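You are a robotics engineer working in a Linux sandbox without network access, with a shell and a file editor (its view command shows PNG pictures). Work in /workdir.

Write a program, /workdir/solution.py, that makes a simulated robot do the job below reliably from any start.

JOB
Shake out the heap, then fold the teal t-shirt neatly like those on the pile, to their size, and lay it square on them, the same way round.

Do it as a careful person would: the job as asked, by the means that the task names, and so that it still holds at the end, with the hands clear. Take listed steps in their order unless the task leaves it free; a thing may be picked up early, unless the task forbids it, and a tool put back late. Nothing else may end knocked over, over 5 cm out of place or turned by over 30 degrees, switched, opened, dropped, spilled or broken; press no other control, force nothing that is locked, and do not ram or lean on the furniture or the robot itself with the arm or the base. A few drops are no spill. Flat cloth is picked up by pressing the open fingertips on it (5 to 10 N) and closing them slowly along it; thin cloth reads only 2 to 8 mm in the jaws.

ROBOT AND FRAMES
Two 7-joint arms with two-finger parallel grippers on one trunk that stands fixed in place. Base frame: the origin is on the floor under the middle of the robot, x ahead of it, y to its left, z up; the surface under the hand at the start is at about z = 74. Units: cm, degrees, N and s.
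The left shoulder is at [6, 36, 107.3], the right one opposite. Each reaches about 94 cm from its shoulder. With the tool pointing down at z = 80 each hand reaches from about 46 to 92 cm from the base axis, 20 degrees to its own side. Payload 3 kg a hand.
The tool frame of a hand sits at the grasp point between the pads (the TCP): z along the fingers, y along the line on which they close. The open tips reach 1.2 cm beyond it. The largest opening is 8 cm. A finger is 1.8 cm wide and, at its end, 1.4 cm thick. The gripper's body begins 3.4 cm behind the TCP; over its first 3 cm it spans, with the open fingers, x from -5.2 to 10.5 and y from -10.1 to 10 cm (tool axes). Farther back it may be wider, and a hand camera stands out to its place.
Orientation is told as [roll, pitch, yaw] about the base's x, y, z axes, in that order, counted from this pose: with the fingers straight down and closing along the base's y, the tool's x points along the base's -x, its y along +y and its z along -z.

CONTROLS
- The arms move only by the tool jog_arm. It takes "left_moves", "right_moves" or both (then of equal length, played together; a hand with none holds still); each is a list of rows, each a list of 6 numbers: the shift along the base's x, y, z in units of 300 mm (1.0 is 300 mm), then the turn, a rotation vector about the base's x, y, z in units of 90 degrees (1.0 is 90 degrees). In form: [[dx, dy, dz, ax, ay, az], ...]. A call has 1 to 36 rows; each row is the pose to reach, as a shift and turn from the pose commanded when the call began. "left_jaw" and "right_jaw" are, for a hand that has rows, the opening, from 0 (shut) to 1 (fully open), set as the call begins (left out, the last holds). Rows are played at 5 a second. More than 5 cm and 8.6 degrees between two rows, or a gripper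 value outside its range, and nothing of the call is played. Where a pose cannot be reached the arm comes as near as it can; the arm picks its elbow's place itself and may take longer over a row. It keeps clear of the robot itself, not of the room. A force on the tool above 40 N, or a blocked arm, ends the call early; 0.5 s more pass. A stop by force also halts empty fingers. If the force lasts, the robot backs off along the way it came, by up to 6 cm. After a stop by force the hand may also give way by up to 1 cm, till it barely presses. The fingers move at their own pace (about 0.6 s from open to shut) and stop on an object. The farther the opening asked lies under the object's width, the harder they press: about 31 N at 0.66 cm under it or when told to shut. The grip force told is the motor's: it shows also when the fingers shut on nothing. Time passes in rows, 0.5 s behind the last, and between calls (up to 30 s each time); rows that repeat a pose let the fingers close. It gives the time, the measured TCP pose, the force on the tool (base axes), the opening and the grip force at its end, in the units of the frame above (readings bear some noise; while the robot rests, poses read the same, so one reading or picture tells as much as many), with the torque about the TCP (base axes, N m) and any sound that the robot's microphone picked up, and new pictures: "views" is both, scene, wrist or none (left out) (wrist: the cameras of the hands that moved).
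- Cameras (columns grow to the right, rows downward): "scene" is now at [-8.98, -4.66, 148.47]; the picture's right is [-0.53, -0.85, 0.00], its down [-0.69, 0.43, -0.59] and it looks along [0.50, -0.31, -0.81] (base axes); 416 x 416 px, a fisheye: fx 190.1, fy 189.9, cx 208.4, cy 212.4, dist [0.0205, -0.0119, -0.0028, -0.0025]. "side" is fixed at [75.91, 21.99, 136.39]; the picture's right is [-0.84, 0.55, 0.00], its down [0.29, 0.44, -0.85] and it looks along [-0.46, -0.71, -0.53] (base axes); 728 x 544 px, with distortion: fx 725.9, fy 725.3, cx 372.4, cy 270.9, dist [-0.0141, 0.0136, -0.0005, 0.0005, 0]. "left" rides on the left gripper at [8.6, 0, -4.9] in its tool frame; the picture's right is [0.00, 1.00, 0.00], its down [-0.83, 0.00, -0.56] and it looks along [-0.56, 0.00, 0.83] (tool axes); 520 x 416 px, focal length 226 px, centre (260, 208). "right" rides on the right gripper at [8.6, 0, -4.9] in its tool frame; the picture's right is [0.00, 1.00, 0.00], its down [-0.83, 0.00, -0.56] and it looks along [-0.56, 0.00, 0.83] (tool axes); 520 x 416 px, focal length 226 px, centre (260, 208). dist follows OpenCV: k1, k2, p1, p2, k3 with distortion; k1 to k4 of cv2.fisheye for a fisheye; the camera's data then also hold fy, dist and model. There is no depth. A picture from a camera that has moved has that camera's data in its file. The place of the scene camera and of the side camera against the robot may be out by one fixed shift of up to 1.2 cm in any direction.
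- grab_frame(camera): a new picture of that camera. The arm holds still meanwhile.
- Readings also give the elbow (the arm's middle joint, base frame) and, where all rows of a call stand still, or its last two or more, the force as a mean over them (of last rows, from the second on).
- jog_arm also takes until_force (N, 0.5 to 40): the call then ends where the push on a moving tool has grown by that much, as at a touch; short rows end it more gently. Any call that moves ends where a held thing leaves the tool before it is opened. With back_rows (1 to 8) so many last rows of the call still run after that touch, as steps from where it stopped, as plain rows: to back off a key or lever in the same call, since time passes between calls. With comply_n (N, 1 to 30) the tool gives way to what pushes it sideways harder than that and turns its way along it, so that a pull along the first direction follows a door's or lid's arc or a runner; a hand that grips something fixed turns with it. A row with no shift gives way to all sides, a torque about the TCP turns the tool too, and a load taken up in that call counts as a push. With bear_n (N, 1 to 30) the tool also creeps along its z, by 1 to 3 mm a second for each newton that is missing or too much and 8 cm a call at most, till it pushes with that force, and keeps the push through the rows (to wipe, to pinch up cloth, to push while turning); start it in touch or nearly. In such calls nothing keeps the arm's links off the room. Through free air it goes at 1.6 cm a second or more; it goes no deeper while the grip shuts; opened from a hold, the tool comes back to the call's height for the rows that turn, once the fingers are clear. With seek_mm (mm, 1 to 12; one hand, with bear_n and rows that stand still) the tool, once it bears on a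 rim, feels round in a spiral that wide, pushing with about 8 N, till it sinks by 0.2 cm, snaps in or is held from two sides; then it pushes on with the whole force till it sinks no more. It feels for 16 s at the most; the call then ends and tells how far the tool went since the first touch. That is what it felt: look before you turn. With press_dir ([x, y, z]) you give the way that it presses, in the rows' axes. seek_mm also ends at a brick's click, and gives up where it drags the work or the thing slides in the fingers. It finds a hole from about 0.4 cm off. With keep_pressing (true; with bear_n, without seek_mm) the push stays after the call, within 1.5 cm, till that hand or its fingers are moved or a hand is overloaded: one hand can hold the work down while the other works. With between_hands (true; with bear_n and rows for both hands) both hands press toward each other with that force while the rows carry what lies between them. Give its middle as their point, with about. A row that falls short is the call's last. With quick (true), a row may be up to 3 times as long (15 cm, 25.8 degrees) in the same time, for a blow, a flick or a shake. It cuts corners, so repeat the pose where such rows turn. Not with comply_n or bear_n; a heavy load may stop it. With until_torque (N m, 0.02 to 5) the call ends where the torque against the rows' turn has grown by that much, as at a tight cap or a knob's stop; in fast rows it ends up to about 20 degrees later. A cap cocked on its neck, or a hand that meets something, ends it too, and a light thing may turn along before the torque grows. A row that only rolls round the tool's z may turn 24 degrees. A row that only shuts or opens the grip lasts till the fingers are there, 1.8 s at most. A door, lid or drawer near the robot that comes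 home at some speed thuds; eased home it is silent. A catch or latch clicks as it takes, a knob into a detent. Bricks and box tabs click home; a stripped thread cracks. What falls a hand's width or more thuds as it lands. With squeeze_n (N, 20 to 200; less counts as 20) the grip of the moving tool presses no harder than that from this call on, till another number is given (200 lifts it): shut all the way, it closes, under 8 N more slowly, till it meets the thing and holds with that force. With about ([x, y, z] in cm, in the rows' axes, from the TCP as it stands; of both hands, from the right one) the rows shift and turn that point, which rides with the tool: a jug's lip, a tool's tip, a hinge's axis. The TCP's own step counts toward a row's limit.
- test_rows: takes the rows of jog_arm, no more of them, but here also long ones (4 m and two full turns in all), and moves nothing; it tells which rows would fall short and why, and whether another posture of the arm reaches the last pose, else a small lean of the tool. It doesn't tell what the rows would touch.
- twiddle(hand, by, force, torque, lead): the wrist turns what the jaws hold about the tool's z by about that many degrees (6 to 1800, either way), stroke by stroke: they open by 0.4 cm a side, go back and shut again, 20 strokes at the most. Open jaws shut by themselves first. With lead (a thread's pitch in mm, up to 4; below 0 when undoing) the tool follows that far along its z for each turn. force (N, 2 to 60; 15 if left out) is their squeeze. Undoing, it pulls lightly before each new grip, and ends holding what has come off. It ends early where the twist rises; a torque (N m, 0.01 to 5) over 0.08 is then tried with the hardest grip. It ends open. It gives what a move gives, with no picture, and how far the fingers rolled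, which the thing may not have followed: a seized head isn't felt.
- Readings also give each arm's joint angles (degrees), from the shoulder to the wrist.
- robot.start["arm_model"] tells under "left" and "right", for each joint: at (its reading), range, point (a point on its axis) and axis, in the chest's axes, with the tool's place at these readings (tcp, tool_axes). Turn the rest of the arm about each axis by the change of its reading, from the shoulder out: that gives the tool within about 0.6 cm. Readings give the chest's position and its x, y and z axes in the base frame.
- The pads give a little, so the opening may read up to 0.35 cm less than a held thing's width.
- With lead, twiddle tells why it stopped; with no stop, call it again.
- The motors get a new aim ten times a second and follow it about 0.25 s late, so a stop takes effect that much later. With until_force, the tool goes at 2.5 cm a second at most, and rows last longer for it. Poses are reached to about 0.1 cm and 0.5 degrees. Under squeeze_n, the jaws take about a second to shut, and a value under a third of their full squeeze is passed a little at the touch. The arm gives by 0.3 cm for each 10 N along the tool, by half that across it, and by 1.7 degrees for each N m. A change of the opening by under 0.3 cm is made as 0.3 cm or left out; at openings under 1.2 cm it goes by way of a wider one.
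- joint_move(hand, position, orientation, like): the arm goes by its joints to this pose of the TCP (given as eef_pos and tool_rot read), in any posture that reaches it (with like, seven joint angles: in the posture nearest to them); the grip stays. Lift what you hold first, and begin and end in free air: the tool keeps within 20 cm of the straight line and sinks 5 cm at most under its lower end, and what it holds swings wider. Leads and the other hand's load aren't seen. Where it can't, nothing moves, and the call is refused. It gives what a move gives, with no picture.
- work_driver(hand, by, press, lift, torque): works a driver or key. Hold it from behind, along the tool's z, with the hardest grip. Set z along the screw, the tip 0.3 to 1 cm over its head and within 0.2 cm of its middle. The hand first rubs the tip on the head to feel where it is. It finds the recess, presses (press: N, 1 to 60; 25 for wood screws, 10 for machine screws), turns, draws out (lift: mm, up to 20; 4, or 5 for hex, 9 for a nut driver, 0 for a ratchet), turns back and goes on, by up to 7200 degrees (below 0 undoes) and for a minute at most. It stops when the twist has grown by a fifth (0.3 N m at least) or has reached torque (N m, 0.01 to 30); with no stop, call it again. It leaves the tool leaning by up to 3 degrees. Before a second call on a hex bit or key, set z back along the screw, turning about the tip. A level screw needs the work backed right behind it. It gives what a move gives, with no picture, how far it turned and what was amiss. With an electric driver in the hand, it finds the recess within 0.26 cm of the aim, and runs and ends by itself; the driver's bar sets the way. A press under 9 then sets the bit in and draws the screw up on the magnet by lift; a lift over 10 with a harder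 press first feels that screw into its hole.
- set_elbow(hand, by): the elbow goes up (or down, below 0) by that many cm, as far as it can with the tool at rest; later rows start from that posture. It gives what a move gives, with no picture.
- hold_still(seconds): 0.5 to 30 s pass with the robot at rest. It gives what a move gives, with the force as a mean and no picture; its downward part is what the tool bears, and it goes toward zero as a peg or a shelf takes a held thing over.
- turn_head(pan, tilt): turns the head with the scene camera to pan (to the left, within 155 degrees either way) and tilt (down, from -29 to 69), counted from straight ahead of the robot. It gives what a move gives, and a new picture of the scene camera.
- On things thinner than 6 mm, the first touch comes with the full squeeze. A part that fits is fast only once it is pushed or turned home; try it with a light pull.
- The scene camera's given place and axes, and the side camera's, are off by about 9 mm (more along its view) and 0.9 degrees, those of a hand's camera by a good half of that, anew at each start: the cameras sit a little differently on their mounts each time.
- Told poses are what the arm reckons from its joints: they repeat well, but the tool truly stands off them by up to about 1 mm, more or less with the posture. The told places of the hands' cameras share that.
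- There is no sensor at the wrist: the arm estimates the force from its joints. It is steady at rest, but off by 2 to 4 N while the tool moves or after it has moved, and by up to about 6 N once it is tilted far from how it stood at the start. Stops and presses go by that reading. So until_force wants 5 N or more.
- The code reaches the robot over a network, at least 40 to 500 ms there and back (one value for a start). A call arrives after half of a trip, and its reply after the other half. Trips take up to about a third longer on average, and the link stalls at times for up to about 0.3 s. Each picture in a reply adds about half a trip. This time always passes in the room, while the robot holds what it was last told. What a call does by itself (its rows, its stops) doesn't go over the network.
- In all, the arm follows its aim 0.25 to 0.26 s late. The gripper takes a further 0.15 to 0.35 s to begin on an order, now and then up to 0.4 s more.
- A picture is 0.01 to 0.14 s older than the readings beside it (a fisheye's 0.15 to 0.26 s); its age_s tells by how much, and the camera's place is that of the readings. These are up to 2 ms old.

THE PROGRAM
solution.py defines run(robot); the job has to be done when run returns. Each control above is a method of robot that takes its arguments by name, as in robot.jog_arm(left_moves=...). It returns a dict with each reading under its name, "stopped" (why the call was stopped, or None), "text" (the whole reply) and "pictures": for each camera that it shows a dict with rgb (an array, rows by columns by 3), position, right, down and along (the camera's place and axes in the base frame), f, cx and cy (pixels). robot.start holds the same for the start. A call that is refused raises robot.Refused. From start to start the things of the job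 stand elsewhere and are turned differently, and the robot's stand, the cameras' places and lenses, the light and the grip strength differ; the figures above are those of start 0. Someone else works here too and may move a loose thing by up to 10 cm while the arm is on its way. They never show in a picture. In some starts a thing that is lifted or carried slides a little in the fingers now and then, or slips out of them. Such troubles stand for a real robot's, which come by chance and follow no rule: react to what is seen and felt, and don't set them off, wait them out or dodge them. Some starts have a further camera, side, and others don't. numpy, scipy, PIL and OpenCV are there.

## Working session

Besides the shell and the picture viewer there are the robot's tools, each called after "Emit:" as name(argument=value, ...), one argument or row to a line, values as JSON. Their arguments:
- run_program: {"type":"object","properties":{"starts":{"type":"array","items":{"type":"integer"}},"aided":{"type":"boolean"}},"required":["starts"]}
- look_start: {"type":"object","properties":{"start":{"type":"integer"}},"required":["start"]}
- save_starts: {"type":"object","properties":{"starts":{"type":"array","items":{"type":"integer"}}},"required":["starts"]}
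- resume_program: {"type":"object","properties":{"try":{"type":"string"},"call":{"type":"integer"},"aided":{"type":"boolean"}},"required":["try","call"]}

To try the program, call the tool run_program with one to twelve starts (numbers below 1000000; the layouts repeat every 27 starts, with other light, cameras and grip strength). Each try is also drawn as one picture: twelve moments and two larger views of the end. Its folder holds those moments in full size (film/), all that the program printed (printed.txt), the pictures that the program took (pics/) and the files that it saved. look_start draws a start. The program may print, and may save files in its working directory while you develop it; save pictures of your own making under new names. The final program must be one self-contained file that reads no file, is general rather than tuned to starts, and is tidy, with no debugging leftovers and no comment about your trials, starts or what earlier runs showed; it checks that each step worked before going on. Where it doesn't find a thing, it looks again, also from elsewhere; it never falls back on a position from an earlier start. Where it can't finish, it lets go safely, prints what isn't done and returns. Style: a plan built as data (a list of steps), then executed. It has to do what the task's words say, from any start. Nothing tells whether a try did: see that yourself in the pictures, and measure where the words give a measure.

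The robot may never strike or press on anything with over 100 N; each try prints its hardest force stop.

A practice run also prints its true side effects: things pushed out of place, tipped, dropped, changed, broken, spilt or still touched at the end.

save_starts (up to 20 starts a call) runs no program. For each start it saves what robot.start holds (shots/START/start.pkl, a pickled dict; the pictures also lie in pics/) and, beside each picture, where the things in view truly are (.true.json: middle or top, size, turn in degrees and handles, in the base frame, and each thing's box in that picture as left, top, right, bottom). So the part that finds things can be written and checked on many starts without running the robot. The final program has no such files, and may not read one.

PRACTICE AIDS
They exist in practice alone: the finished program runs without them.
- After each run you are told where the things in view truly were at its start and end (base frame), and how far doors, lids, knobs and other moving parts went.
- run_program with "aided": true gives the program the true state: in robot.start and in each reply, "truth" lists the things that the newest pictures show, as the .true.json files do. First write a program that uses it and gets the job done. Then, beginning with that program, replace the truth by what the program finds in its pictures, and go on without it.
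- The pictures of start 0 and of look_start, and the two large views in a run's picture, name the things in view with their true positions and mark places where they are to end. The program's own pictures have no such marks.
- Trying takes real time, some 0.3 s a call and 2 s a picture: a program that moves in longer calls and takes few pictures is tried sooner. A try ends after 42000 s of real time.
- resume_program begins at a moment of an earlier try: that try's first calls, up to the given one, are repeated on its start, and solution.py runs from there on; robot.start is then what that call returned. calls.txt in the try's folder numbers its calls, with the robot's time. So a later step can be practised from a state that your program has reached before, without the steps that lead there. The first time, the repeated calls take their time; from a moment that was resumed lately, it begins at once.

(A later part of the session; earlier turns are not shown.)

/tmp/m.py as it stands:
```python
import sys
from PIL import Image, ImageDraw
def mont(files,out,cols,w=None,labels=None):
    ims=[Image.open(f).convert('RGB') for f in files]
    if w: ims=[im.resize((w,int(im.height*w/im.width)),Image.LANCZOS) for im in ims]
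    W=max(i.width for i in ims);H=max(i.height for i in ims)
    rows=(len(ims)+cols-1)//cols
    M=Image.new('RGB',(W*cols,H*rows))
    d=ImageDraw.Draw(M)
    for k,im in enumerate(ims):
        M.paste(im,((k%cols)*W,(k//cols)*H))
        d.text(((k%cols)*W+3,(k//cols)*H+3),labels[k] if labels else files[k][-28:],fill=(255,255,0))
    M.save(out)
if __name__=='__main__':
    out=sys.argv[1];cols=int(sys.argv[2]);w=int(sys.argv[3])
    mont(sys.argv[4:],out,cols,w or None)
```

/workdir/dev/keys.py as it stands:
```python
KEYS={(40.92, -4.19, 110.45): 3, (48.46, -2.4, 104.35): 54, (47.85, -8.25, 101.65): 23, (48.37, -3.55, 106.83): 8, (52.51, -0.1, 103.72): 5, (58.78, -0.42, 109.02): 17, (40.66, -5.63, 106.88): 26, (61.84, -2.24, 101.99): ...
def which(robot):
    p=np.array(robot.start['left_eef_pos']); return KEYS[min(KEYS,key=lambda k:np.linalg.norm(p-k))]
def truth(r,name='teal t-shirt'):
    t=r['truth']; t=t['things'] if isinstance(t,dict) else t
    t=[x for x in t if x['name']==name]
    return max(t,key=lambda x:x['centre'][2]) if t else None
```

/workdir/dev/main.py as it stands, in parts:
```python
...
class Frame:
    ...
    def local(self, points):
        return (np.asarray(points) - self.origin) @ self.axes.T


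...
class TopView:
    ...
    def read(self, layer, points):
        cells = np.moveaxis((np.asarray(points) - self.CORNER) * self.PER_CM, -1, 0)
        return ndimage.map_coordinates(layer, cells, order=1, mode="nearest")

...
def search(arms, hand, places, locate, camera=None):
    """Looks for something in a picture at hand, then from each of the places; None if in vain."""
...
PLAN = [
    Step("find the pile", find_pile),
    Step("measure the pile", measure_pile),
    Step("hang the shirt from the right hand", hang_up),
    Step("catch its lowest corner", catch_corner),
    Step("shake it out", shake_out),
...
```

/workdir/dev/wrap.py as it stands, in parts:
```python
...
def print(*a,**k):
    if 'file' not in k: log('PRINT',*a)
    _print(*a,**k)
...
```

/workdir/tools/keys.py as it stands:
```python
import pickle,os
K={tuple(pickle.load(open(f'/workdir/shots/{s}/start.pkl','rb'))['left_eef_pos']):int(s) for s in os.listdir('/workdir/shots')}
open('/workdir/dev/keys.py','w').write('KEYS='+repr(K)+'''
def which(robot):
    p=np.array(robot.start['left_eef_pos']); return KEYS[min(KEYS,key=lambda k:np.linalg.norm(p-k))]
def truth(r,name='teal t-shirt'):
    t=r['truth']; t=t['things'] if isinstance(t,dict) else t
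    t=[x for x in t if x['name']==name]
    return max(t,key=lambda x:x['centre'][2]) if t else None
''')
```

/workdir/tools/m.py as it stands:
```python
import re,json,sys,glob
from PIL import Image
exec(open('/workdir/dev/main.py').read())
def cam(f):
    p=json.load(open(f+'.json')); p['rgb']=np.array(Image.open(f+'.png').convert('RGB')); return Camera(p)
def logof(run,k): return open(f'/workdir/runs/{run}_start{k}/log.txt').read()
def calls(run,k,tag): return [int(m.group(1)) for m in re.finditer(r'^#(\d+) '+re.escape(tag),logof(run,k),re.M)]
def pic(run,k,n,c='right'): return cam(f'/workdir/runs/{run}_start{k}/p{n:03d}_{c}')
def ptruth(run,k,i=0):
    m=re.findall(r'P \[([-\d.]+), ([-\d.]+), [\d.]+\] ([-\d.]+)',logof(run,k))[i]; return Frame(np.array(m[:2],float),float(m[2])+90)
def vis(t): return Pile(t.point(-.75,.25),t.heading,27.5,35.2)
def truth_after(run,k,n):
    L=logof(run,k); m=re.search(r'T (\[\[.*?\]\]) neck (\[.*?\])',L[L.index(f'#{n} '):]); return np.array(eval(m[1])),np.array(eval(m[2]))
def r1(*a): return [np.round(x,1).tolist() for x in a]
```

```bash
cd /workdir && sed -n 340,668p dev/main.py
```

```text
def hanging_tips(camera):
    """Rays to the downward tips of the cloth that hangs about the hang axis."""
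    reach = distance(HANG_AXIS, camera.position[:2])
    forward = at(unit(HANG_AXIS - camera.position[:2]), 0)
    across, up = np.meshgrid(np.arange(-24, 24, 0.2), np.arange(-0.2 * reach, reach, 0.2))
    rays = reach * forward + across[..., None] * np.cross([0, 0, 1], forward) + up[..., None] * [0, 0, 1]
    mask = camera.sample(is_teal(camera.rgb, 0.4).astype(np.float32), camera.position + rays) > 0.5
    mask = ndimage.binary_opening(ndimage.binary_closing(mask, iterations=2), iterations=2)
    mask = largest_part(mask, up > 0.25 * reach)
    if mask.sum() < 500:
        return []
    lowest = np.where(mask.any(0), mask.argmax(0), len(mask))
    tips = []
    for column in find_peaks(-ndimage.gaussian_filter1d(lowest.astype(float), 2), prominence=7)[0]:
        row = min(lowest[max(column - 3, 0):column + 4].min(), len(mask) - 1)
        labels = ndimage.label(mask[row:row + 10])[0]
        if labels[:, column].any():
            middle = np.nonzero(labels == labels[:, column].max())[1].mean()
            tips.append(unit(rays[row, round(middle)]))
    return tips


def locate_lowest_tip(first, second):
    """The lowest tip of the hanging cloth, from two pictures; None if they show none."""
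    rays = hanging_tips(second)
    if not rays:
        return None
    ray = min(rays, key=lambda tip: tip[2])
    axis = distance(HANG_AXIS, second.position[:2]) / np.linalg.norm(ray[:2])
    gap, reach = 2.5, axis - 5
    for other in hanging_tips(first):
        lengths = np.linalg.lstsq(np.c_[ray, -other], first.position - second.position, rcond=None)[0]
        apart = distance(second.position + lengths[0] * ray, first.position + lengths[1] * other)
        if apart < gap and abs(lengths[0] - axis) < 14:
            gap, reach = apart, lengths[0]
    return second.position + reach * ray


# ---------------------------------------------------------------- moving

class Arms:
    """The robot, with its latest readings and pictures."""

    def __init__(self, robot):
        self.robot, self.readings, self.cameras = robot, robot.start, {}
        self.camera_errors = {hand: np.zeros(3) for hand in HANDS}

    def call(self, control, **arguments):
        self.readings = getattr(self.robot, control)(**arguments)
        pictures = self.readings.get("pictures") or {}
        self.cameras = {hand: Camera(pictures[hand], self.camera_errors[hand]) for hand in HANDS if hand in pictures}

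    def position(self, hand):
        return np.array(self.readings[hand + "_eef_pos"], float)

    def pose(self, hand):
        turn = Rotation.from_euler("xyz", self.readings[hand + "_tool_rot"], degrees=True)
        return self.position(hand), turn.as_matrix() @ TOOL_DOWN

    def holds(self, hand):
        return CLOTH_IN_JAWS[0] < self.readings[hand + "_opening"] < CLOTH_IN_JAWS[1]

    def span(self):
        return distance(self.position("left"), self.position("right"))

    def clear_elbow(self):
        """Raises the right elbow if it has swung over towards the left arm."""
        base = SHOULDER["right"][:2]
        arm = Frame(base, heading_of(self.position("right")[:2] - base))
        if arm.local(self.readings["right_elbow"][:2])[1] > 4.5:
            self.call("set_elbow", hand="right", by=15)

    def unwind(self, hand, position, tilt):
        """Takes an empty hand to a place by its joints, into the posture that it began in."""
        try:
            self.call("joint_move", hand=hand, position=list(map(float, position)), orientation=[0, tilt, 0],
                      like=list(self.robot.start[hand + "_joint angles"]))
        except self.robot.Refused as refusal:
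            print(f"The {hand} arm keeps its posture: {refusal}")

    def jog(self, rows, jaw, options):
        """Plays poses for one or both hands in one call."""
        arguments = dict(options)
        for hand, poses in rows.items():
            position, rotation = self.pose(hand)
            arguments[hand + "_moves"] = [[*map(float, (place - position) / 30),
                                           *map(float, turn_between(rotation, turn) / 90)]
                                          for place, turn in poses]
            if max(map(step_between, [(position, rotation)] + poses, poses)) > 4.9:
                arguments["quick"] = True
            if jaw is not None:
                arguments[hand + "_jaw"] = jaw
        self.call("jog_arm", **arguments)

    def follow(self, rows, jaw, options):
        """Plays poses, goes on where a row fell short, and checks that no hold was lost."""
        holding = [hand for hand in rows if self.holds(hand) and jaw is None]
        by_feel = "bear_n" in options or "until_force" in options
        shortfalls = 0
        while True:
            count = len(next(iter(rows.values())))
            played = min(count, 36)
            self.jog({hand: poses[:played] for hand, poses in rows.items()}, jaw, options)
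            if any(not self.holds(hand) for hand in holding):
                raise Setback("the shirt slipped out of the fingers")
            if by_feel:
                return
            if self.readings.get("stopped"):
                raise Setback(f"the arm was stopped ({self.readings['stopped']})")
            off = np.max([[step_between(self.pose(hand), pose) for pose in poses[:played]]
                          for hand, poses in rows.items()], axis=0)
            if off[-1] < 2.5 and played == count:
                return
            if off[-1] >= 2.5:
                shortfalls += 1
                if shortfalls > 3:
                    raise Setback("an arm cannot reach where it should go")
                self.clear_elbow()
                played = min(int(off.argmin()) + 1, count - 1)
            rest = Motion(self, *rows).to(speed=8, ramp=1, **{hand: poses[played] for hand, poses in rows.items()})
            rows = {hand: rest.poses[hand][1:] + poses[played + 1:] for hand, poses in rows.items()}


def step_between(start, end, degrees_per_cm=1.72):
    """The length of a step between two poses, be it a shift or a turn."""
    return max(distance(start[0], end[0]), np.linalg.norm(turn_between(start[1], end[1])) / degrees_per_cm)


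def eased(hand, position, rotation):
    """Leans the hand where its wrist would come too near to its own shoulder."""
    for _ in range(40):
        fingers = rotation[:, 2]
        wrist = position - 20.7 * fingers - SHOULDER[hand]
        axis = np.cross(wrist, fingers)
        if math.hypot(wrist @ fingers, np.linalg.norm(axis) - 8.8) >= 23:
            break
        rotation = Rotation.from_rotvec(0.02 * unit(axis)).as_matrix() @ rotation
    return position, rotation


class Motion:
    """A chain of poses, one a row, for one hand or both."""

    def __init__(self, arms, *hands):
        self.arms = arms
        self.poses = {hand: [arms.pose(hand)] for hand in hands or HANDS}

    def to(self, speed=11, ramp=2.5, **targets):
        """Goes through one pose or a list of them for each hand; a rotation of None is kept.

        The speed is in cm a row. It builds up and dies down over `ramp` rows, which leaves
        hanging cloth at rest if that is the time of one swing.
        """
        targets = {hand: way if isinstance(way, list) else [way] for hand, way in targets.items()}
        legs = max(map(len, targets.values()))
        ways = {}
        for hand, poses in self.poses.items():
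            way = ways[hand] = [poses[-1]]
            for position, rotation in targets.get(hand, []):
                way.append((np.array(position, float), way[-1][1] if rotation is None else rotation))
            way += [way[-1]] * (legs + 1 - len(way))
        lengths = [max(1e-3, *(step_between(way[i], way[i + 1], 2 if speed > 4.8 else 1.7) for way in ways.values()))
                   for i in range(legs)]
        run = np.r_[0, np.cumsum(lengths)]
        count = math.ceil(run[-1] / speed)
        window = np.clip(ramp - np.arange(math.ceil(ramp)), 0, 1) / ramp
        marks = np.clip(np.arange(1, count + len(window))[:, None] - np.arange(len(window)), 0, count)
        marks = marks / count * run[-1]
        for hand, way in ways.items():
            positions = [np.interp(marks, run, column) @ window for column in np.transpose([p for p, _ in way])]
            rotations = Slerp(run, Rotation.from_matrix([r for _, r in way]))(np.minimum(marks @ window, run[-1]))
            self.poses[hand] += zip(np.transpose(positions), rotations.as_matrix())
        return self

    def through(self, *stations, **pace):
        """Goes through stations that each give a pose for every hand."""
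        return self.to(**{hand: [station[hand] for station in stations] for hand in self.poses}, **pace)

    def rise(self, height, **pace):
        return self.to(**{hand: (poses[-1][0] + [0, 0, height], None) for hand, poses in self.poses.items()}, **pace)

    def back(self, length, **pace):
        """Draws the fingers back along themselves."""
        return self.to(**{hand: (poses[-1][0] - length * poses[-1][1][:, 2], None)
                          for hand, poses in self.poses.items()}, **pace)

    def shake(self, height):
        for poses in self.poses.values():
            position, rotation = poses[-1]
            poses += [(position + [0, 0, height], rotation), (position, rotation)] * 2
        return self

    def wait(self, rows):
        for poses in self.poses.values():
            poses += [poses[-1]] * rows
        return self

    def play(self, jaw=None, **options):
        rows = {hand: [eased(hand, *pose) for pose in poses[1:]] for hand, poses in self.poses.items()}
        self.arms.follow(rows, jaw, options)


# ---------------------------------------------------------------- handling cloth

LOOK_TILT = 15
LOOK_DOWN = aim(0, -LOOK_TILT)
LEFT_PARKED = ([40, 24, 116], LOOK_DOWN)


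def pinch(arms, poses, via=None, inward=0.0):
    """Pinches up flat cloth with each hand at its pose, which is given on the cloth's surface.

    A hand that comes up empty tries again, harder and nearer to the other hand by `inward`.
    """
    def above(height, hands):
        return {hand: (poses[hand][0] + [0, 0, FINGERTIP + height], poses[hand][1]) for hand in hands}

    hands = list(poses)
    stations = ([via] if via else []) + [above(9, hands)]
    Motion(arms, *hands).through(*stations).through(above(1.1, hands), speed=4, ramp=2).wait(1).play(jaw=1)
    for force in (8, 11, 12):
        Motion(arms, *hands).wait(8).play(bear_n=force)
        Motion(arms, *hands).wait(1).play(jaw=0, bear_n=force)
        hands = [hand for hand in poses if not arms.holds(hand)]
        if not hands:
            return
        if inward:
            between = unit(poses["left"][0] - poses["right"][0])
            poses = {hand: (place - SIDE[hand] * inward * between, turn) for hand, (place, turn) in poses.items()}
        Motion(arms, *hands).rise(2, speed=2, ramp=1).wait(2).through(above(1.1, hands), speed=3, ramp=1).play(jaw=1)
    raise Setback("the fingers did not get hold of the cloth")


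def tauten(arms, most, force):
    """Draws the hands apart till the cloth between them is taut, and gives their distance."""
    if most > 0.5:
        goal = arms.position("right") + most * unit(arms.position("right") - arms.position("left"))
        Motion(arms, "right").to(speed=0.5, ramp=1, right=(goal, None)).play(until_force=force)
    return arms.span()


def let_go(arms, *hands, back):
    """Opens the hands a little and draws them out of the cloth."""
    return Motion(arms, *hands).wait(3).back(back, speed=4 if back < 6 else 11)


def look_down(arms, motion, **places):
    """Ends a motion with the hands' cameras above some places, and takes their pictures."""
    motion.to(**{hand: (place, LOOK_DOWN) for hand, place in places.items()}).wait(1).play(jaw=0.45, views="wrist")
    return arms.cameras


def search(arms, hand, places, locate, camera=None):
    """Looks for something in a picture at hand, then from each of the places; None if in vain."""
    found = locate(camera) if camera else None
    for place in places:
        if found:
            break
        found = locate(look_down(arms, Motion(arms, hand), **{hand: place})[hand])
    return found


def hang_pose(height):
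    azimuth, tilt = np.interp(height, [145, 166], [70, 80]), np.interp(height, [112, 145, 166], [0, 55, 80])
    return at(HANG_AXIS, height), grip(np.interp(height, [112, 145], [80, azimuth]), azimuth, tilt)


def watch_pose(azimuth):
    """Where the left hand looks at the lower end of the hanging shirt."""
    return at(HANG_AXIS - 27 * along(azimuth), 100), aim(azimuth, 60)


def hand_over(job):
    """Passes what the left hand holds to the right hand, by way of the top of the pile."""
    arms, spot = job.arms, job.pile.point(-3, -2)
    if arms.position("right")[1] > -60:
        look_down(arms, Motion(arms, "right").rise(8), right=[48, -68, 122])
    slanted = aim(-70, 40)
    height = min(arms.position("left")[2], 125)
    Motion(arms, "left").to(speed=7, left=[([40, -34, height], slanted), ([40, -34, 92], None),
                                           (at(spot, 86), None), (at(spot, PILE_TOP + 2.5), None)]).play()
    let_go(arms, "left", back=7).to(left=LEFT_PARKED).play(jaw=0.45)
    trail = heading_of(spot - [40, -40])
    pinch(arms, {"right": (at(spot - 2.5 * along(trail), PILE_TOP + 0.3), grip(trail))})


def pick_up(job):
    """Pinches the shirt where it sticks out most; if it lies wholly on the pile, there."""
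    arms, pile = job.arms, job.pile
    tips = search(arms, "right", [[54, -50, 122], [50, -78, 130], [48, -40, 134]],
                  lambda camera: locate_tips(TopView(camera, TABLE + 0.7, pile), pile))
    if tips:
        tip = tips[job.missed_tips % len(tips)]
        pose = at(tip.origin, TABLE), grip((tip.heading + 30) % 180 - 30)
    elif job.near_pile:
        pose = at(pile.point(9, -9), PILE_TOP + 1), grip(pile.heading + 90)
    else:
        raise Setback("the shirt is nowhere to be seen")
    try:
        pinch(arms, {"right": pose})
    except Setback:
        job.missed_tips += 1
        raise


def lay_sideways(job, span):
    """Hangs the shirt by one side, shakes it and lays it down, moving away from the robot.

    The hands begin at a hem corner (left) and a shoulder (right), `span` apart on the cloth.
    This turns over a shirt that was taken by its near side.
    """
    arms, pile = job.arms, job.pile
    beside_pile = pile.point((46 - pile.origin[0]) / pile.ahead[0], 0)[1] - pile.width / 2 - 8
    body = Frame([34, beside_pile], SPREAD_HEADING)
    hem, side = 2 * HALF_BODY - 4.4, HALF_BODY + SHOULDER_HOLD[1] - TUCK

    def station(out_left, out_right, up_left=0, up_right=0, shift=0, lean=20):
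        left, right = hem - out_left + up_left, side - out_right + up_right
        run = math.sqrt(span ** 2 - (left - right) ** 2 - (out_left - out_right) ** 2)
        return {"left": (at(body.point(2.5 - shift, out_left), TABLE + left), aim(-75, 55, 65)),
                "right": (at(body.point(2.5 + run - shift, out_right), TABLE + right),
                          grip(body.heading + 10, -35, lean))}

    lifted = {"left": ([40, -24, 106], aim(-70, 48, 32)), "right": ([56, -68, 102], grip(-55))}
    Motion(arms).through(lifted, station(9, -2, 23, 14, 6, 30)).shake(9).through(station(0, -16, 19, 1), ramp=CALM).play()
    arms.clear_elbow()
    span = tauten(arms, 5, 5) - 0.3
    Motion(arms).through(station(-3, -3), station(26, 26, lean=25), station(28, 32, lean=28), speed=4, ramp=3).play()
    cameras = look_down(arms, let_go(arms, back=7), left=at(pile.origin + [-4, 4], 117), right=[52, -62, 130])
```

```bash
cd /workdir && cat >> dev/ghost2.py <<'EOF'
def inspect(job): pass
PLAN[-1]=PLAN[-1]._replace(action=inspect)
EOF
./mk.sh dev/main.py dev/keys.py dev/wrap.py dev/ghost2.py && for k in 0 9 14; do python tools/fake2.py $k | cut -c1-200; grep -c '^#' /tmp/dry/log.txt; done
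```

```text
The shirt lies folded on the pile.
39
Trying to fold its sides under: the sides are not folded evenly.
The shirt lies folded on the pile.
76
Trying to check that it lies neatly: ghost.
Not done: check that it lies neatly.
39
```

Emit:
run_program(
  starts=[0,2,17,9,1,4,7,10,13,14,18,21],
  aided=true,
)

```text
start 0: the program ran to its end; ended at 116 s after 38 calls; force stops 0; side effects: none; picture: runs/024_start0/film.png
truly, at the start (base frame, cm): teal t-shirt middle [58.0, -39.7, 78.4], its own corners (two of the hem, then the upper outer ends) [[48.6, -40.5, 74.4], [59.1, -37.9, 74.2], [50.0, -52.3, 75.2], [51.1, -33.8, 74.1]], the middle of its top edge [68.9, -42.9, 74.5], 12% lying open; folded teal t-shirt middle [53.8, -6.5, 76.9], turned -87.0 degrees; folded teal t-shirt middle [55.4, -5.8, 74.9], turned -90.0 degrees
truly, at the end (base frame, cm): teal t-shirt middle [58.0, -39.7, 78.4], its own corners (two of the hem, then the upper outer ends) [[48.6, -40.5, 74.4], [59.1, -37.9, 74.2], [50.0, -52.3, 75.2], [51.1, -33.8, 74.1]], the middle of its top edge [68.9, -42.9, 74.5], 12% lying open; folded teal t-shirt middle [53.8, -6.5, 76.9], turned -87.0 degrees; folded teal t-shirt middle [55.4, -5.8, 74.9], turned -90.0 degrees
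The shirt lies folded on the pile.

start 2: the program ran to its end; ended at 189 s after 69 calls; force stops 0; side effects: none; picture: runs/024_start2/film.png
truly, at the start (base frame, cm): teal t-shirt middle [58.0, -39.7, 78.4], its own corners (two of the hem, then the upper outer ends) [[48.6, -40.5, 74.4], [59.1, -37.9, 74.2], [50.0, -52.3, 75.2], [51.1, -33.8, 74.1]], the middle of its top edge [68.9, -42.9, 74.5], 12% lying open; folded teal t-shirt middle [47.5, -12.5, 76.9], turned -89.0 degrees; folded teal t-shirt middle [49.2, -12.0, 74.9], turned -92.0 degrees
truly, at the end (base frame, cm): teal t-shirt middle [58.0, -39.7, 78.4], its own corners (two of the hem, then the upper outer ends) [[48.6, -40.5, 74.4], [59.1, -37.9, 74.2], [50.0, -52.3, 75.2], [51.1, -33.8, 74.1]], the middle of its top edge [68.9, -42.9, 74.5], 12% lying open; folded teal t-shirt middle [47.5, -12.5, 76.9], turned -89.0 degrees; folded teal t-shirt middle [49.2, -12.0, 74.9], turned -92.0 degrees
Trying to shake it out: the shirt was not held by two opposite corners.
Trying to shake it out: no shoulder lies flat.
The shirt lies folded on the pile.

start 17: the program ran to its end; ended at 141 s after 45 calls; force stops 0; side effects: none; picture: runs/024_start17/film.png
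truly, at the start (base frame, cm): teal t-shirt middle [58.0, -39.7, 78.4], its own corners (two of the hem, then the upper outer ends) [[48.6, -40.5, 74.4], [59.1, -37.9, 74.2], [50.0, -52.3, 75.2], [51.1, -33.8, 74.1]], the middle of its top edge [68.9, -42.9, 74.5], 12% lying open; folded teal t-shirt middle [57.9, -9.8, 76.9], turned -99.0 degrees; folded teal t-shirt middle [59.5, -9.8, 74.9], turned -101.0 degrees
truly, at the end (base frame, cm): teal t-shirt middle [58.0, -39.7, 78.4], its own corners (two of the hem, then the upper outer ends) [[48.6, -40.5, 74.4], [59.1, -37.9, 74.2], [50.0, -52.3, 75.2], [51.1, -33.8, 74.1]], the middle of its top edge [68.9, -42.9, 74.5], 12% lying open; folded teal t-shirt middle [57.9, -9.8, 76.9], turned -99.0 degrees; folded teal t-shirt middle [59.5, -9.8, 74.9], turned -101.0 degrees
The shirt lies folded on the pile.

start 9: the program ran to its end; ended at 226 s after 77 calls; force stops 0; side effects: none; picture: runs/024_start9/film.png
truly, at the start (base frame, cm): teal t-shirt middle [58.0, -39.7, 78.4], its own corners (two of the hem, then the upper outer ends) [[48.6, -40.5, 74.4], [59.1, -37.9, 74.2], [50.0, -52.3, 75.2], [51.1, -33.8, 74.1]], the middle of its top edge [68.9, -42.9, 74.5], 12% lying open; folded teal t-shirt middle [45.4, -12.9, 76.9], turned -89.0 degrees; folded teal t-shirt middle [47.1, -12.3, 74.9], turned -91.0 degrees
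truly, at the end (base frame, cm): teal t-shirt middle [58.0, -39.7, 78.4], its own corners (two of the hem, then the upper outer ends) [[48.6, -40.5, 74.4], [59.1, -37.9, 74.2], [50.0, -52.3, 75.2], [51.1, -33.8, 74.1]], the middle of its top edge [68.9, -42.9, 74.5], 12% lying open; folded teal t-shirt middle [45.4, -12.9, 76.9], turned -89.0 degrees; folded teal t-shirt middle [47.1, -12.3, 74.9], turned -91.0 degrees
Trying to fold its sides under: the sides are not folded evenly.
The shirt lies folded on the pile.

start 1: the program ran to its end; ended at 223 s after 76 calls; force stops 0; side effects: none; picture: runs/024_start1/film.png
truly, at the start (base frame, cm): teal t-shirt middle [58.0, -39.7, 78.4], its own corners (two of the hem, then the upper outer ends) [[48.6, -40.5, 74.4], [59.1, -37.9, 74.2], [50.0, -52.3, 75.2], [51.1, -33.8, 74.1]], the middle of its top edge [68.9, -42.9, 74.5], 12% lying open; folded teal t-shirt middle [43.2, -10.6, 76.9], turned -89.0 degrees; folded teal t-shirt middle [44.9, -10.1, 74.9], turned -91.0 degrees
truly, at the end (base frame, cm): teal t-shirt middle [58.0, -39.7, 78.4], its own corners (two of the hem, then the upper outer ends) [[48.6, -40.5, 74.4], [59.1, -37.9, 74.2], [50.0, -52.3, 75.2], [51.1, -33.8, 74.1]], the middle of its top edge [68.9, -42.9, 74.5], 12% lying open; folded teal t-shirt middle [43.2, -10.6, 76.9], turned -89.0 degrees; folded teal t-shirt middle [44.9, -10.1, 74.9], turned -91.0 degrees
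Trying to check that it lies neatly: ghost.
The shirt lies folded on the pile.

start 4: the program ran to its end; ended at 147 s after 53 calls; force stops 0; side effects: none; picture: runs/024_start4/film.png
truly, at the start (base frame, cm): teal t-shirt middle [58.0, -39.7, 78.4], its own corners (two of the hem, then the upper outer ends) [[48.6, -40.5, 74.4], [59.1, -37.9, 74.2], [50.0, -52.3, 75.2], [51.1, -33.8, 74.1]], the middle of its top edge [68.9, -42.9, 74.5], 12% lying open; folded teal t-shirt middle [48.2, -10.5, 76.9], turned -100.0 degrees; folded teal t-shirt middle [49.7, -10.3, 74.9], turned -103.0 degrees
truly, at the end (base frame, cm): teal t-shirt middle [58.0, -39.7, 78.4], its own corners (two of the hem, then the upper outer ends) [[48.6, -40.5, 74.4], [59.1, -37.9, 74.2], [50.0, -52.3, 75.2], [51.1, -33.8, 74.1]], the middle of its top edge [68.9, -42.9, 74.5], 12% lying open; folded teal t-shirt middle [48.2, -10.5, 76.9], turned -100.0 degrees; folded teal t-shirt middle [49.7, -10.3, 74.9], turned -103.0 degrees
Trying to spread it face up: ghost slip.
The shirt lies folded on the pile.

start 7: the program ran to its end; ended at 156 s after 57 calls; force stops 0; side effects: none; picture: runs/024_start7/film.png
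truly, at the start (base frame, cm): teal t-shirt middle [58.0, -39.7, 78.4], its own corners (two of the hem, then the upper outer ends) [[48.6, -40.5, 74.4], [59.1, -37.9, 74.2], [50.0, -52.3, 75.2], [51.1, -33.8, 74.1]], the middle of its top edge [68.9, -42.9, 74.5], 12% lying open; folded teal t-shirt middle [55.7, -12.6, 76.9], turned -82.0 degrees; folded teal t-shirt middle [57.1, -11.2, 74.9], turned -85.0 degrees
truly, at the end (base frame, cm): teal t-shirt middle [58.0, -39.7, 78.4], its own corners (two of the hem, then the upper outer ends) [[48.6, -40.5, 74.4], [59.1, -37.9, 74.2], [50.0, -52.3, 75.2], [51.1, -33.8, 74.1]], the middle of its top edge [68.9, -42.9, 74.5], 12% lying open; folded teal t-shirt middle [55.7, -12.6, 76.9], turned -82.0 degrees; folded teal t-shirt middle [57.1, -11.2, 74.9], turned -85.0 degrees
Trying to spread it face up: ghost slip.
The right arm keeps its posture: it found no way there; nothing moved
The shirt lies folded on the pile.

start 10: the program ran to its end; ended at 183 s after 60 calls; force stops 0; side effects: none; picture: runs/024_start10/film.png
truly, at the start (base frame, cm): teal t-shirt middle [58.0, -39.7, 78.4], its own corners (two of the hem, then the upper outer ends) [[48.6, -40.5, 74.4], [59.1, -37.9, 74.2], [50.0, -52.3, 75.2], [51.1, -33.8, 74.1]], the middle of its top edge [68.9, -42.9, 74.5], 12% lying open; folded teal t-shirt middle [56.2, -10.0, 76.9], turned -91.0 degrees; folded teal t-shirt middle [57.9, -9.8, 74.9], turned -94.0 degrees
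truly, at the end (base frame, cm): teal t-shirt middle [58.0, -39.7, 78.4], its own corners (two of the hem, then the upper outer ends) [[48.6, -40.5, 74.4], [59.1, -37.9, 74.2], [50.0, -52.3, 75.2], [51.1, -33.8, 74.1]], the middle of its top edge [68.9, -42.9, 74.5], 12% lying open; folded teal t-shirt middle [56.2, -10.0, 76.9], turned -91.0 degrees; folded teal t-shirt middle [57.9, -9.8, 74.9], turned -94.0 degrees
Trying to fold its sides under: ghost slip.
The shirt lies folded on the pile.

start 13: the program ran to its end; ended at 190 s after 66 calls; force stops 0; side effects: none; picture: runs/024_start13/film.png
truly, at the start (base frame, cm): teal t-shirt middle [58.0, -39.7, 78.4], its own corners (two of the hem, then the upper outer ends) [[48.6, -40.5, 74.4], [59.1, -37.9, 74.2], [50.0, -52.3, 75.2], [51.1, -33.8, 74.1]], the middle of its top edge [68.9, -42.9, 74.5], 12% lying open; folded teal t-shirt middle [44.2, -8.2, 76.9], turned -93.0 degrees; folded teal t-shirt middle [45.9, -8.3, 74.9], turned -96.0 degrees; purple patch plug middle [56.5, 31.4, 74.6], turned 90.0 degrees
truly, at the end (base frame, cm): teal t-shirt middle [58.0, -39.7, 78.4], its own corners (two of the hem, then the upper outer ends) [[48.6, -40.5, 74.4], [59.1, -37.9, 74.2], [50.0, -52.3, 75.2], [51.1, -33.8, 74.1]], the middle of its top edge [68.9, -42.9, 74.5], 12% lying open; folded teal t-shirt middle [44.2, -8.2, 76.9], turned -93.0 degrees; folded teal t-shirt middle [45.9, -8.3, 74.9], turned -96.0 degrees
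Trying to fold its sides under: ghost slip.
The shirt lies folded on the pile.

start 14: the program ran to its end; ended at 114 s after 39 calls; force stops 0; side effects: none; picture: runs/024_start14/film.png
truly, at the start (base frame, cm): teal t-shirt middle [58.0, -39.7, 78.4], its own corners (two of the hem, then the upper outer ends) [[48.6, -40.5, 74.4], [59.1, -37.9, 74.2], [50.0, -52.3, 75.2], [51.1, -33.8, 74.1]], the middle of its top edge [68.9, -42.9, 74.5], 12% lying open; folded teal t-shirt middle [54.0, -10.8, 76.9], turned -95.0 degrees; folded teal t-shirt middle [55.7, -11.1, 74.9], turned -98.0 degrees
truly, at the end (base frame, cm): teal t-shirt middle [58.0, -39.7, 78.4], its own corners (two of the hem, then the upper outer ends) [[48.6, -40.5, 74.4], [59.1, -37.9, 74.2], [50.0, -52.3, 75.2], [51.1, -33.8, 74.1]], the middle of its top edge [68.9, -42.9, 74.5], 12% lying open
Trying to check that it lies neatly: ghost.
Not done: check that it lies neatly.

start 18: the program ran to its end; ended at 101 s after 34 calls; force stops 0; side effects: none; picture: runs/024_start18/film.png
truly, at the start (base frame, cm): teal t-shirt middle [58.0, -39.7, 78.4], its own corners (two of the hem, then the upper outer ends) [[48.6, -40.5, 74.4], [59.1, -37.9, 74.2], [50.0, -52.3, 75.2], [51.1, -33.8, 74.1]], the middle of its top edge [68.9, -42.9, 74.5], 12% lying open; folded teal t-shirt middle [50.5, -7.0, 76.9], turned -91.0 degrees; folded teal t-shirt middle [52.2, -6.9, 74.9], turned -94.0 degrees; purple patch plug middle [56.5, 31.4, 74.6], turned 90.0 degrees
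truly, at the end (base frame, cm): teal t-shirt middle [58.0, -39.7, 78.4], its own corners (two of the hem, then the upper outer ends) [[48.6, -40.5, 74.4], [59.1, -37.9, 74.2], [50.0, -52.3, 75.2], [51.1, -33.8, 74.1]], the middle of its top edge [68.9, -42.9, 74.5], 12% lying open; folded teal t-shirt middle [50.5, -7.0, 76.9], turned -91.0 degrees; folded teal t-shirt middle [52.2, -6.9, 74.9], turned -94.0 degrees
Trying to fold its sides under: ghost slip.
While letting go: an arm cannot reach where it should go
Not done: fold its sides under; fold it across and lay it on the pile; check that it lies neatly.

start 21: the program ran to its end; ended at 175 s after 60 calls; force stops 0; side effects: none; picture: runs/024_start21/film.png
truly, at the start (base frame, cm): teal t-shirt middle [58.0, -39.7, 78.4], its own corners (two of the hem, then the upper outer ends) [[48.6, -40.5, 74.4], [59.1, -37.9, 74.2], [50.0, -52.3, 75.2], [51.1, -33.8, 74.1]], the middle of its top edge [68.9, -42.9, 74.5], 12% lying open; folded teal t-shirt middle [49.9, -7.7, 76.9], turned -90.0 degrees; folded teal t-shirt middle [51.6, -7.3, 74.9], turned -92.0 degrees
truly, at the end (base frame, cm): teal t-shirt middle [58.0, -39.7, 78.4], its own corners (two of the hem, then the upper outer ends) [[48.6, -40.5, 74.4], [59.1, -37.9, 74.2], [50.0, -52.3, 75.2], [51.1, -33.8, 74.1]], the middle of its top edge [68.9, -42.9, 74.5], 12% lying open; folded teal t-shirt middle [49.9, -7.7, 76.9], turned -90.0 degrees; folded teal t-shirt middle [51.6, -7.3, 74.9], turned -92.0 degrees
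Trying to shake it out: no shoulder lies flat.
The shirt lies folded on the pile.
```

```bash
cd /workdir; for k in 0 2 17 9 1 4 7 10 13 14 18 21; do echo == $k; grep -B3 -E 'SHORT|REFUSED' runs/024_start$k/log.txt | grep -v '^ *J\|^ *[TP] ' | cut -c1-330; done; cat > /tmp/a1.py <<'EOF'
exec(open('/workdir/tools/m.py').read())
for k in [0,2,17,9,1,4,7,10,13,14,18,21]:
    L=logof('024',k); t=ptruth('024',k)
    m=re.search(r'> pile Pile\(\[\s*([-\d.]+)\s+([-\d.]+)\s*\],([-\d.]+),([\d.]+),([\d.]+)\) (.*)',L)
    print(k,t.local(np.array([float(m[1]),float(m[2])])).round(2),round(float(m[3])-t.heading,1),m[4],m[5],m[6])
EOF
python /tmp/a1.py
```

```text
== 0
== 2
== 17
== 9
  > tauten 57.4
#30 lay_sideways<spread t=81.0 w=5  | l [32.5, -37.58, 124.8] F[-2.2, -1.5, -0.6] o8.01 | r [40.01, -93.63, 119.48] F[1.2, 1.5, 0.8] o8.01
   SHORT ['left hand out of reach, approached as far as the arm can: row 5 (row 5: the arm would meet the other arm; short by 1.2 cm and 0.0 degrees)']
#31 lay_sideways<spread t=82.5 w=4  | l [32.54, -37.61, 123.9] F[0.3, 0.1, -2.5] o8.01 | r [43.02, -93.37, 116.69] F[0.0, 1.8, 1.2] o8.01
   SHORT ['left hand out of reach, approached as far as the arm can: row 1 (row 1: the arm would meet the other arm; short by 3.2 cm and 0.0 degrees)']
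== 1
#21 lay_sideways<spread t=52.1 w=7  | l [38.98, -22.47, 102.83] F[1.4, -1.5, -1.1] o8.0 | r [55.7, -65.79, 96.75] F[-1.9, 1.8, 0.2] o8.0
   SHORT ['left hand out of reach, approached as far as the arm can: row 3 (row 3: the arm would meet the other arm; short by 0.7 cm and 1.0 degrees)']
== 4
== 7
#22 tauten<tauten t=53.0 w=3  | l [34.47, -38.16, 136.0] F[0.8, -2.7, 3.4] o8.0 | r [28.64, -94.96, 129.84] F[2.9, 0.6, 0.4] o8.0
PRINT Trying to spread it face up: ghost slip.
#23 unwind<_unw:joint_move REFUSED it found no way there; nothing moved
== 10
== 13
#47 lay_sideways<spread t=126.7 w=4  | l [37.63, -20.4, 97.74] F[1.5, -1.2, 0.7] o8.0 | r [56.31, -61.78, 93.03] F[-1.4, -0.1, -0.2] o8.0
   SHORT ['left hand out of reach, approached as far as the arm can: row 2 (row 2: the arm would meet the other arm; short by 0.4 cm and 1.0 degrees)']
== 14
== 18
#31 give_up t=96.8 w=5  | l [42.73, -18.32, 99.86] F[0.9, 0.8, 0.4] o8.0 | r [58.42, -46.87, 142.95] F[-0.5, 0.7, -1.3] o8.0
   SHORT ['right hand out of reach, approached as far as the arm can: row 8 (row 8: the arm is stretched; short by 0.6 cm and 0.0 degrees)']
#32 give_up t=98.0 w=2  | l [42.8, -18.27, 103.46] F[-0.5, -0.7, 1.2] o8.0 | r [58.4, -46.9, 142.95] F[-0.1, 0.9, -1.0] o8.0
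   SHORT ['right hand out of reach, approached as far as the arm can: row 1 (row 1: the arm is stretched; short by 4.1 cm and 0.0 degrees)']
#33 give_up t=99.1 w=2  | l [42.7, -18.42, 104.65] F[0.3, 1.1, 2.2] o8.0 | r [58.25, -46.89, 143.0] F[-0.3, 1.1, -1.3] o8.0
   SHORT ['right hand out of reach, approached as far as the arm can: row 1 (row 1: the arm is stretched; short by 5.3 cm and 0.0 degrees)']
#34 give_up t=100.3 w=3  | l [42.71, -18.35, 104.73] F[0.2, 1.5, 2.2] o8.0 | r [58.28, -46.88, 143.06] F[0.3, 0.8, -1.0] o8.0
   SHORT ['right hand out of reach, approached as far as the arm can: row 1 (row 1: the arm is stretched; short by 5.3 cm and 0.0 degrees)']
== 21
0 [-0.01 -0.01] -0.6 27.55 35.65 [ 0.38 -0.73 -0.25]
2 [-0.06  0.3 ] -1.0 27.90 35.78 [-0.07 -0.5  -0.17]
17 [-0.04  0.03] 0.0 27.37 35.35 [-0.22  0.2   0.07]
9 [-0.13  0.13] -0.6 27.90 35.82 [ 0.28 -0.47 -0.16]
1 [-0.16  0.27] -0.8 27.77 35.75 [-0.14  0.4   0.14]
4 [-0.14  0.15] -0.9 27.72 35.88 [ 0.3  -0.1  -0.03]
7 [-0.05  0.13] -0.2 27.93 35.65 [-0.47  0.1   0.04]
10 [-0.27  0.15] -0.7 27.57 35.52 [ 0.18 -1.23 -0.43]
13 [-0.18 -0.02] -0.5 27.67 35.75 [-0.19  0.27  0.09]
14 [-0.05  0.06] -0.5 27.87 36.02 [0.92 0.63 0.22]
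18 [-0.14  0.08] -0.6 27.55 35.68 [0.16 0.08 0.03]
21 [-0.26  0.11] 0.0 27.33 35.35 [-0.43 -0.61 -0.21]
```

```bash
cd /workdir && grep -v '^ *[TP] ' runs/024_start9/log.txt | cut -c1-200 | sed -n 50,110p
```

```text
      J [41.3, 21.9, 23.9, 134.9, 21.6, -16.4, -27.5] e[ 18.  21. 134.] [-8.9, 11.1, -14.0, 127.5, 4.2, 41.6, 11.2] e[ 20. -40. 137.]
#19 pinch<spread t=47.9 w=4  | l [36.04, -17.95, 91.99] F[0.0, -1.1, -0.9] o8.01 | r [56.3, -57.17, 93.04] F[-0.7, 0.8, 1.3] o8.01
      J [41.3, 21.9, 23.9, 134.9, 21.6, -16.4, -27.5] e[ 18.  21. 134.] [-8.9, 11.0, -14.0, 127.4, 4.2, 41.8, 11.2] e[ 19. -40. 137.]
#20 pinch<spread t=48.8 w=2  | l [36.03, -17.95, 91.99] F[0.0, -1.1, -0.9] o8.01 | r [56.3, -57.17, 93.04] F[-0.7, 0.7, 1.3] o8.01
      J [41.3, 21.9, 23.9, 134.9, 21.6, -16.4, -27.5] e[ 18.  21. 134.] [-8.9, 11.0, -14.0, 127.5, 4.2, 41.8, 11.2] e[ 19. -40. 137.]
#21 lay_sideways<spread t=53.2 w=7  | l [34.52, -37.18, 136.01] F[-0.7, 0.6, -1.2] o8.01 | r [29.24, -88.92, 130.29] F[0.7, 2.4, 0.2] o8.01
      J [56.1, 18.8, 15.0, 75.1, 2.0, 31.8, 56.7] e[ 14.  20. 135.] [-26.4, -8.1, -39.7, 96.9, 5.4, 72.2, 0.3] e[  5. -42. 140.]
#22 tauten<tauten t=56.0 w=5  | l [34.52, -37.13, 136.04] F[-1.2, -1.4, -2.2] o8.01 | r [28.71, -93.92, 129.78] F[-0.3, 2.5, 1.4] o8.01
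      J [56.1, 18.7, 15.1, 75.1, 2.0, 31.7, 56.6] e[ 14.  20. 135.] [-29.5, 3.4, -44.3, 87.3, 15.1, 74.7, -7.6] e[ 10. -45. 139.]
  > tauten 57.4
#23 lay_sideways<spread t=60.6 w=7  | l [61.9, -31.43, 92.99] F[0.6, -0.3, -3.5] o8.01 | r [77.6, -85.68, 81.87] F[-1.0, 0.6, 0.4] o8.01
      J [23.6, 65.9, 41.1, 70.3, -0.9, 6.5, 18.6] e[ 33.  19. 114.] [-22.8, 75.3, -24.0, 47.4, 33.0, 34.0, 20.9] e[ 35. -52. 108.]
#24 look_down<lay_sideways t=64.2 w=7  | l [41.26, -8.73, 117.05] F[1.2, -2.2, 0.1] o8.01 | r [51.89, -62.03, 130.12] F[-0.4, 0.4, 0.2] o8.01
      J [13.5, 9.5, 37.5, 92.9, 5.9, 88.8, 50.4] e[ 16.  28. 137.] [-5.5, 8.5, -24.1, 72.4, -3.9, 112.8, -31.2] e[ 18. -40. 137.]
  > relocate_pile Pile([ 45.27 -12.77],0.4,27.90,35.82)
  > locate_hem_corner ([ 31. -33.],-77.0)
  > locate_collar ([ 66. -92.],-74.0)
#25 pinch<spread t=67.7 w=6  | l [35.93, -36.52, 92.94] F[1.5, -0.8, -0.2] o8.01 | r [46.56, -89.29, 81.94] F[0.6, 0.5, 2.2] o8.01
      J [52.9, 54.5, 25.1, 60.5, -21.7, 65.9, 89.3] e[ 21.  10. 120.] [-25.7, 45.6, -30.8, 97.2, 30.9, 45.9, 15.3] e[ 29. -52. 124.]
#26 pinch<spread t=70.0 w=4  | l [35.94, -36.52, 93.03] F[2.3, -2.1, -1.5] o8.01 | r [46.55, -89.3, 82.06] F[1.5, 0.7, 2.0] o8.01
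      J [52.9, 54.4, 25.1, 60.5, -21.7, 66.0, 89.2] e[ 21.  10. 120.] [-25.6, 45.5, -30.9, 97.3, 30.8, 46.0, 15.4] e[ 29. -52. 124.]
#27 pinch<spread t=70.9 w=2  | l [35.94, -36.51, 93.03] F[2.2, -2.0, -1.5] o8.01 | r [46.55, -89.29, 81.96] F[0.8, 1.0, 2.2] o8.01
      J [52.9, 54.4, 25.1, 60.5, -21.7, 66.0, 89.2] e[ 21.  10. 120.] [-25.7, 45.6, -30.8, 97.2, 30.9, 45.9, 15.4] e[ 29. -52. 124.]
#28 lay_sideways<spread t=75.6 w=8  | l [34.45, -37.19, 136.02] F[0.3, -1.9, -2.3] o8.01 | r [29.17, -88.94, 130.38] F[-0.3, 1.4, 2.1] o8.01
      J [31.0, 24.9, 48.8, 74.3, -22.0, 33.8, 69.5] e[ 18.  21. 134.] [-9.2, -11.1, -54.1, 96.9, 0.3, 72.0, 3.8] e[  4. -42. 139.]
#29 tauten<tauten t=78.5 w=5  | l [34.48, -37.15, 136.03] F[-0.7, -0.5, -1.2] o8.01 | r [28.67, -93.95, 129.77] F[-0.5, 1.0, 0.5] o8.01
      J [30.9, 24.9, 48.9, 74.4, -21.9, 33.7, 69.4] e[ 18.  21. 134.] [-12.9, 5.1, -62.4, 87.2, 17.4, 75.1, -8.6] e[ 11. -45. 138.]
  > tauten 57.4
#30 lay_sideways<spread t=81.0 w=5  | l [32.5, -37.58, 124.8] F[-2.2, -1.5, -0.6] o8.01 | r [40.01, -93.63, 119.48] F[1.2, 1.5, 0.8] o8.01
      J [31.8, 23.2, 43.6, 91.6, -25.8, 17.0, 75.9] e[ 18.  22. 134.] [-14.3, 13.5, -52.7, 94.4, 23.6, 61.1, -5.6] e[ 16. -45. 137.]
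   SHORT ['left hand out of reach, approached as far as the arm can: row 5 (row 5: the arm would meet the other arm; short by 1.2 cm and 0.0 degrees)']
#31 lay_sideways<spread t=82.5 w=4  | l [32.54, -37.61, 123.9] F[0.3, 0.1, -2.5] o8.01 | r [43.02, -93.37, 116.69] F[0.0, 1.8, 1.2] o8.01
      J [30.8, 24.0, 44.6, 92.3, -28.7, 16.2, 78.0] e[ 19.  22. 134.] [-28.4, 13.4, -34.0, 95.1, 19.0, 56.7, -0.5] e[ 16. -47. 136.]
   SHORT ['left hand out of reach, approached as far as the arm can: row 1 (row 1: the arm would meet the other arm; short by 3.2 cm and 0.0 degrees)']
#32 lay_sideways<spread t=86.0 w=6  | l [61.82, -31.29, 92.96] F[-2.5, 0.8, -1.6] o8.01 | r [77.48, -85.76, 82.07] F[1.1, 2.5, 1.4] o8.01
      J [16.3, 73.5, 51.9, 68.3, -36.7, 9.4, 42.1] e[ 35.  21. 111.] [-24.5, 74.1, -20.3, 48.2, 28.5, 33.2, 22.0] e[ 34. -52. 108.]
#33 look_down<lay_sideways t=90.2 w=8  | l [41.3, -8.75, 117.06] F[2.2, 0.4, 0.4] o8.01 | r [52.17, -62.03, 130.0] F[0.6, -0.5, 1.6] o8.01
      J [-16.0, 23.0, 76.5, 92.5, -9.3, 89.6, 61.4] e[ 22.  32. 136.] [-7.6, 8.8, -21.6, 72.1, -4.3, 112.9, -30.2] e[ 18. -41. 137.]
  > relocate_pile Pile([ 45.27 -12.77],0.4,27.90,35.82)
  > locate_hem_corner ([ 31. -33.],-77.0)
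  > locate_collar ([ 66. -92.],-74.0)
STEP fold_sides
#34 pinch<fold_sides t=93.7 w=5  | l [41.87, -32.89, 92.96] F[0.9, -0.8, -0.2] o8.01 | r [50.58, -89.61, 82.01] F[-0.3, 1.3, 2.0] o8.01
      J [33.7, 65.2, 56.4, 58.7, -50.7, 76.6, 3.4] e[ 28.  13. 116.] [-28.6, 48.2, -26.1, 89.8, 26.1, 48.1, 9.1] e[ 29. -53. 123.]
#35 pinch<fold_sides t=96.0 w=4  | l [41.87, -32.88, 93.06] F[2.0, -0.3, 0.3] o8.01 | r [50.58, -89.62, 82.02] F[-0.2, 1.2, 1.9] o8.01
      J [33.7, 65.1, 56.4, 58.7, -50.6, 76.6, 3.4] e[ 28.  13. 117.] [-28.6, 48.2, -26.1, 89.8, 26.1, 48.1, 9.1] e[ 29. -53. 123.]
#36 pinch<fold_sides t=96.9 w=1  | l [41.86, -32.89, 92.96] F[2.3, 0.8, 1.0] o8.01 | r [50.57, -89.62, 82.02] F[-0.2, 1.3, 2.0] o8.01
      J [33.7, 65.1, 56.4, 58.7, -50.6, 76.5, 3.4] e[ 28.  13. 116.] [-28.6, 48.2, -26.1, 89.8, 26.1, 48.1, 9.1] e[ 29. -53. 123.]
#37 fold_sides t=102.0 w=8  | l [29.03, 4.96, 128.51] F[2.0, -0.4, -0.5] o8.01 | r [51.44, -47.85, 130.5] F[-0.3, -0.3, 2.1] o8.01
      J [-57.4, 47.1, 139.0, 113.9, -29.5, 103.1, 16.6] e[ 21.  49. 133.] [4.7, -14.4, -16.0, 99.2, -4.1, 94.6, 57.1] e[  6. -38. 140.]
#38 tauten<tauten t=104.9 w=4  | l [29.02, 4.98, 128.51] F[1.2, 0.4, -0.3] o8.01 | r [53.47, -52.65, 130.62] F[-2.0, 2.4, 0.6] o8.01
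      J [-57.3, 47.0, 138.9, 113.8, -29.5, 103.1, 16.5] e[ 21.  49. 133.] [2.6, -8.1, -19.7, 92.5, -2.8, 95.1, 51.1] e[  9. -39. 140.]
  > tauten 62.6
#39 fold_sides t=109.0 w=6  | l [53.92, 20.73, 99.6] F[-0.5, -1.9, 0.5] o8.01 | r [78.38, -37.01, 101.58] F[0.2, 0.7, 2.2] o8.01
      J [-72.2, 56.0, 102.4, 139.4, -84.7, 72.8, 5.7] e[ 21.  57. 126.] [8.8, 24.3, -11.8, 101.2, 26.1, 34.0, 48.0] e[ 26. -34. 133.]
#40 fold_sides t=112.7 w=6  | l [27.48, 9.49, 81.98] F[-0.2, -0.6, -0.8] o8.01 | r [49.62, -47.97, 92.95] F[1.4, 1.3, 0.1] o8.01
      J [-32.2, 45.3, 83.3, 159.8, -95.9, 71.5, 62.0] e[ 30.  41. 129.] [-4.3, -5.7, -8.8, 153.5, 65.3, 17.3, -6.2] e[ 11. -38. 140.]
#41 look_down<fold_sides t=118.2 w=10  | l [29.96, 29.99, 114.99] F[1.5, 0.1, -0.7] o8.01 | r [46.01, -29.6, 126.04] F[0.0, 1.2, 0.0] o8.01
      J [17.6, -47.8, -4.4, 146.1, 0.5, 96.1, 14.7] e[-11.  42. 135.] [-6.0, -16.9, 11.4, 106.3, 4.8, 105.2, 5.2] e[  5. -34. 140.]
  > relocate_pile Pile([ 45.27 -12.77],0.4,27.90,35.82)
  > locate_strip None
```

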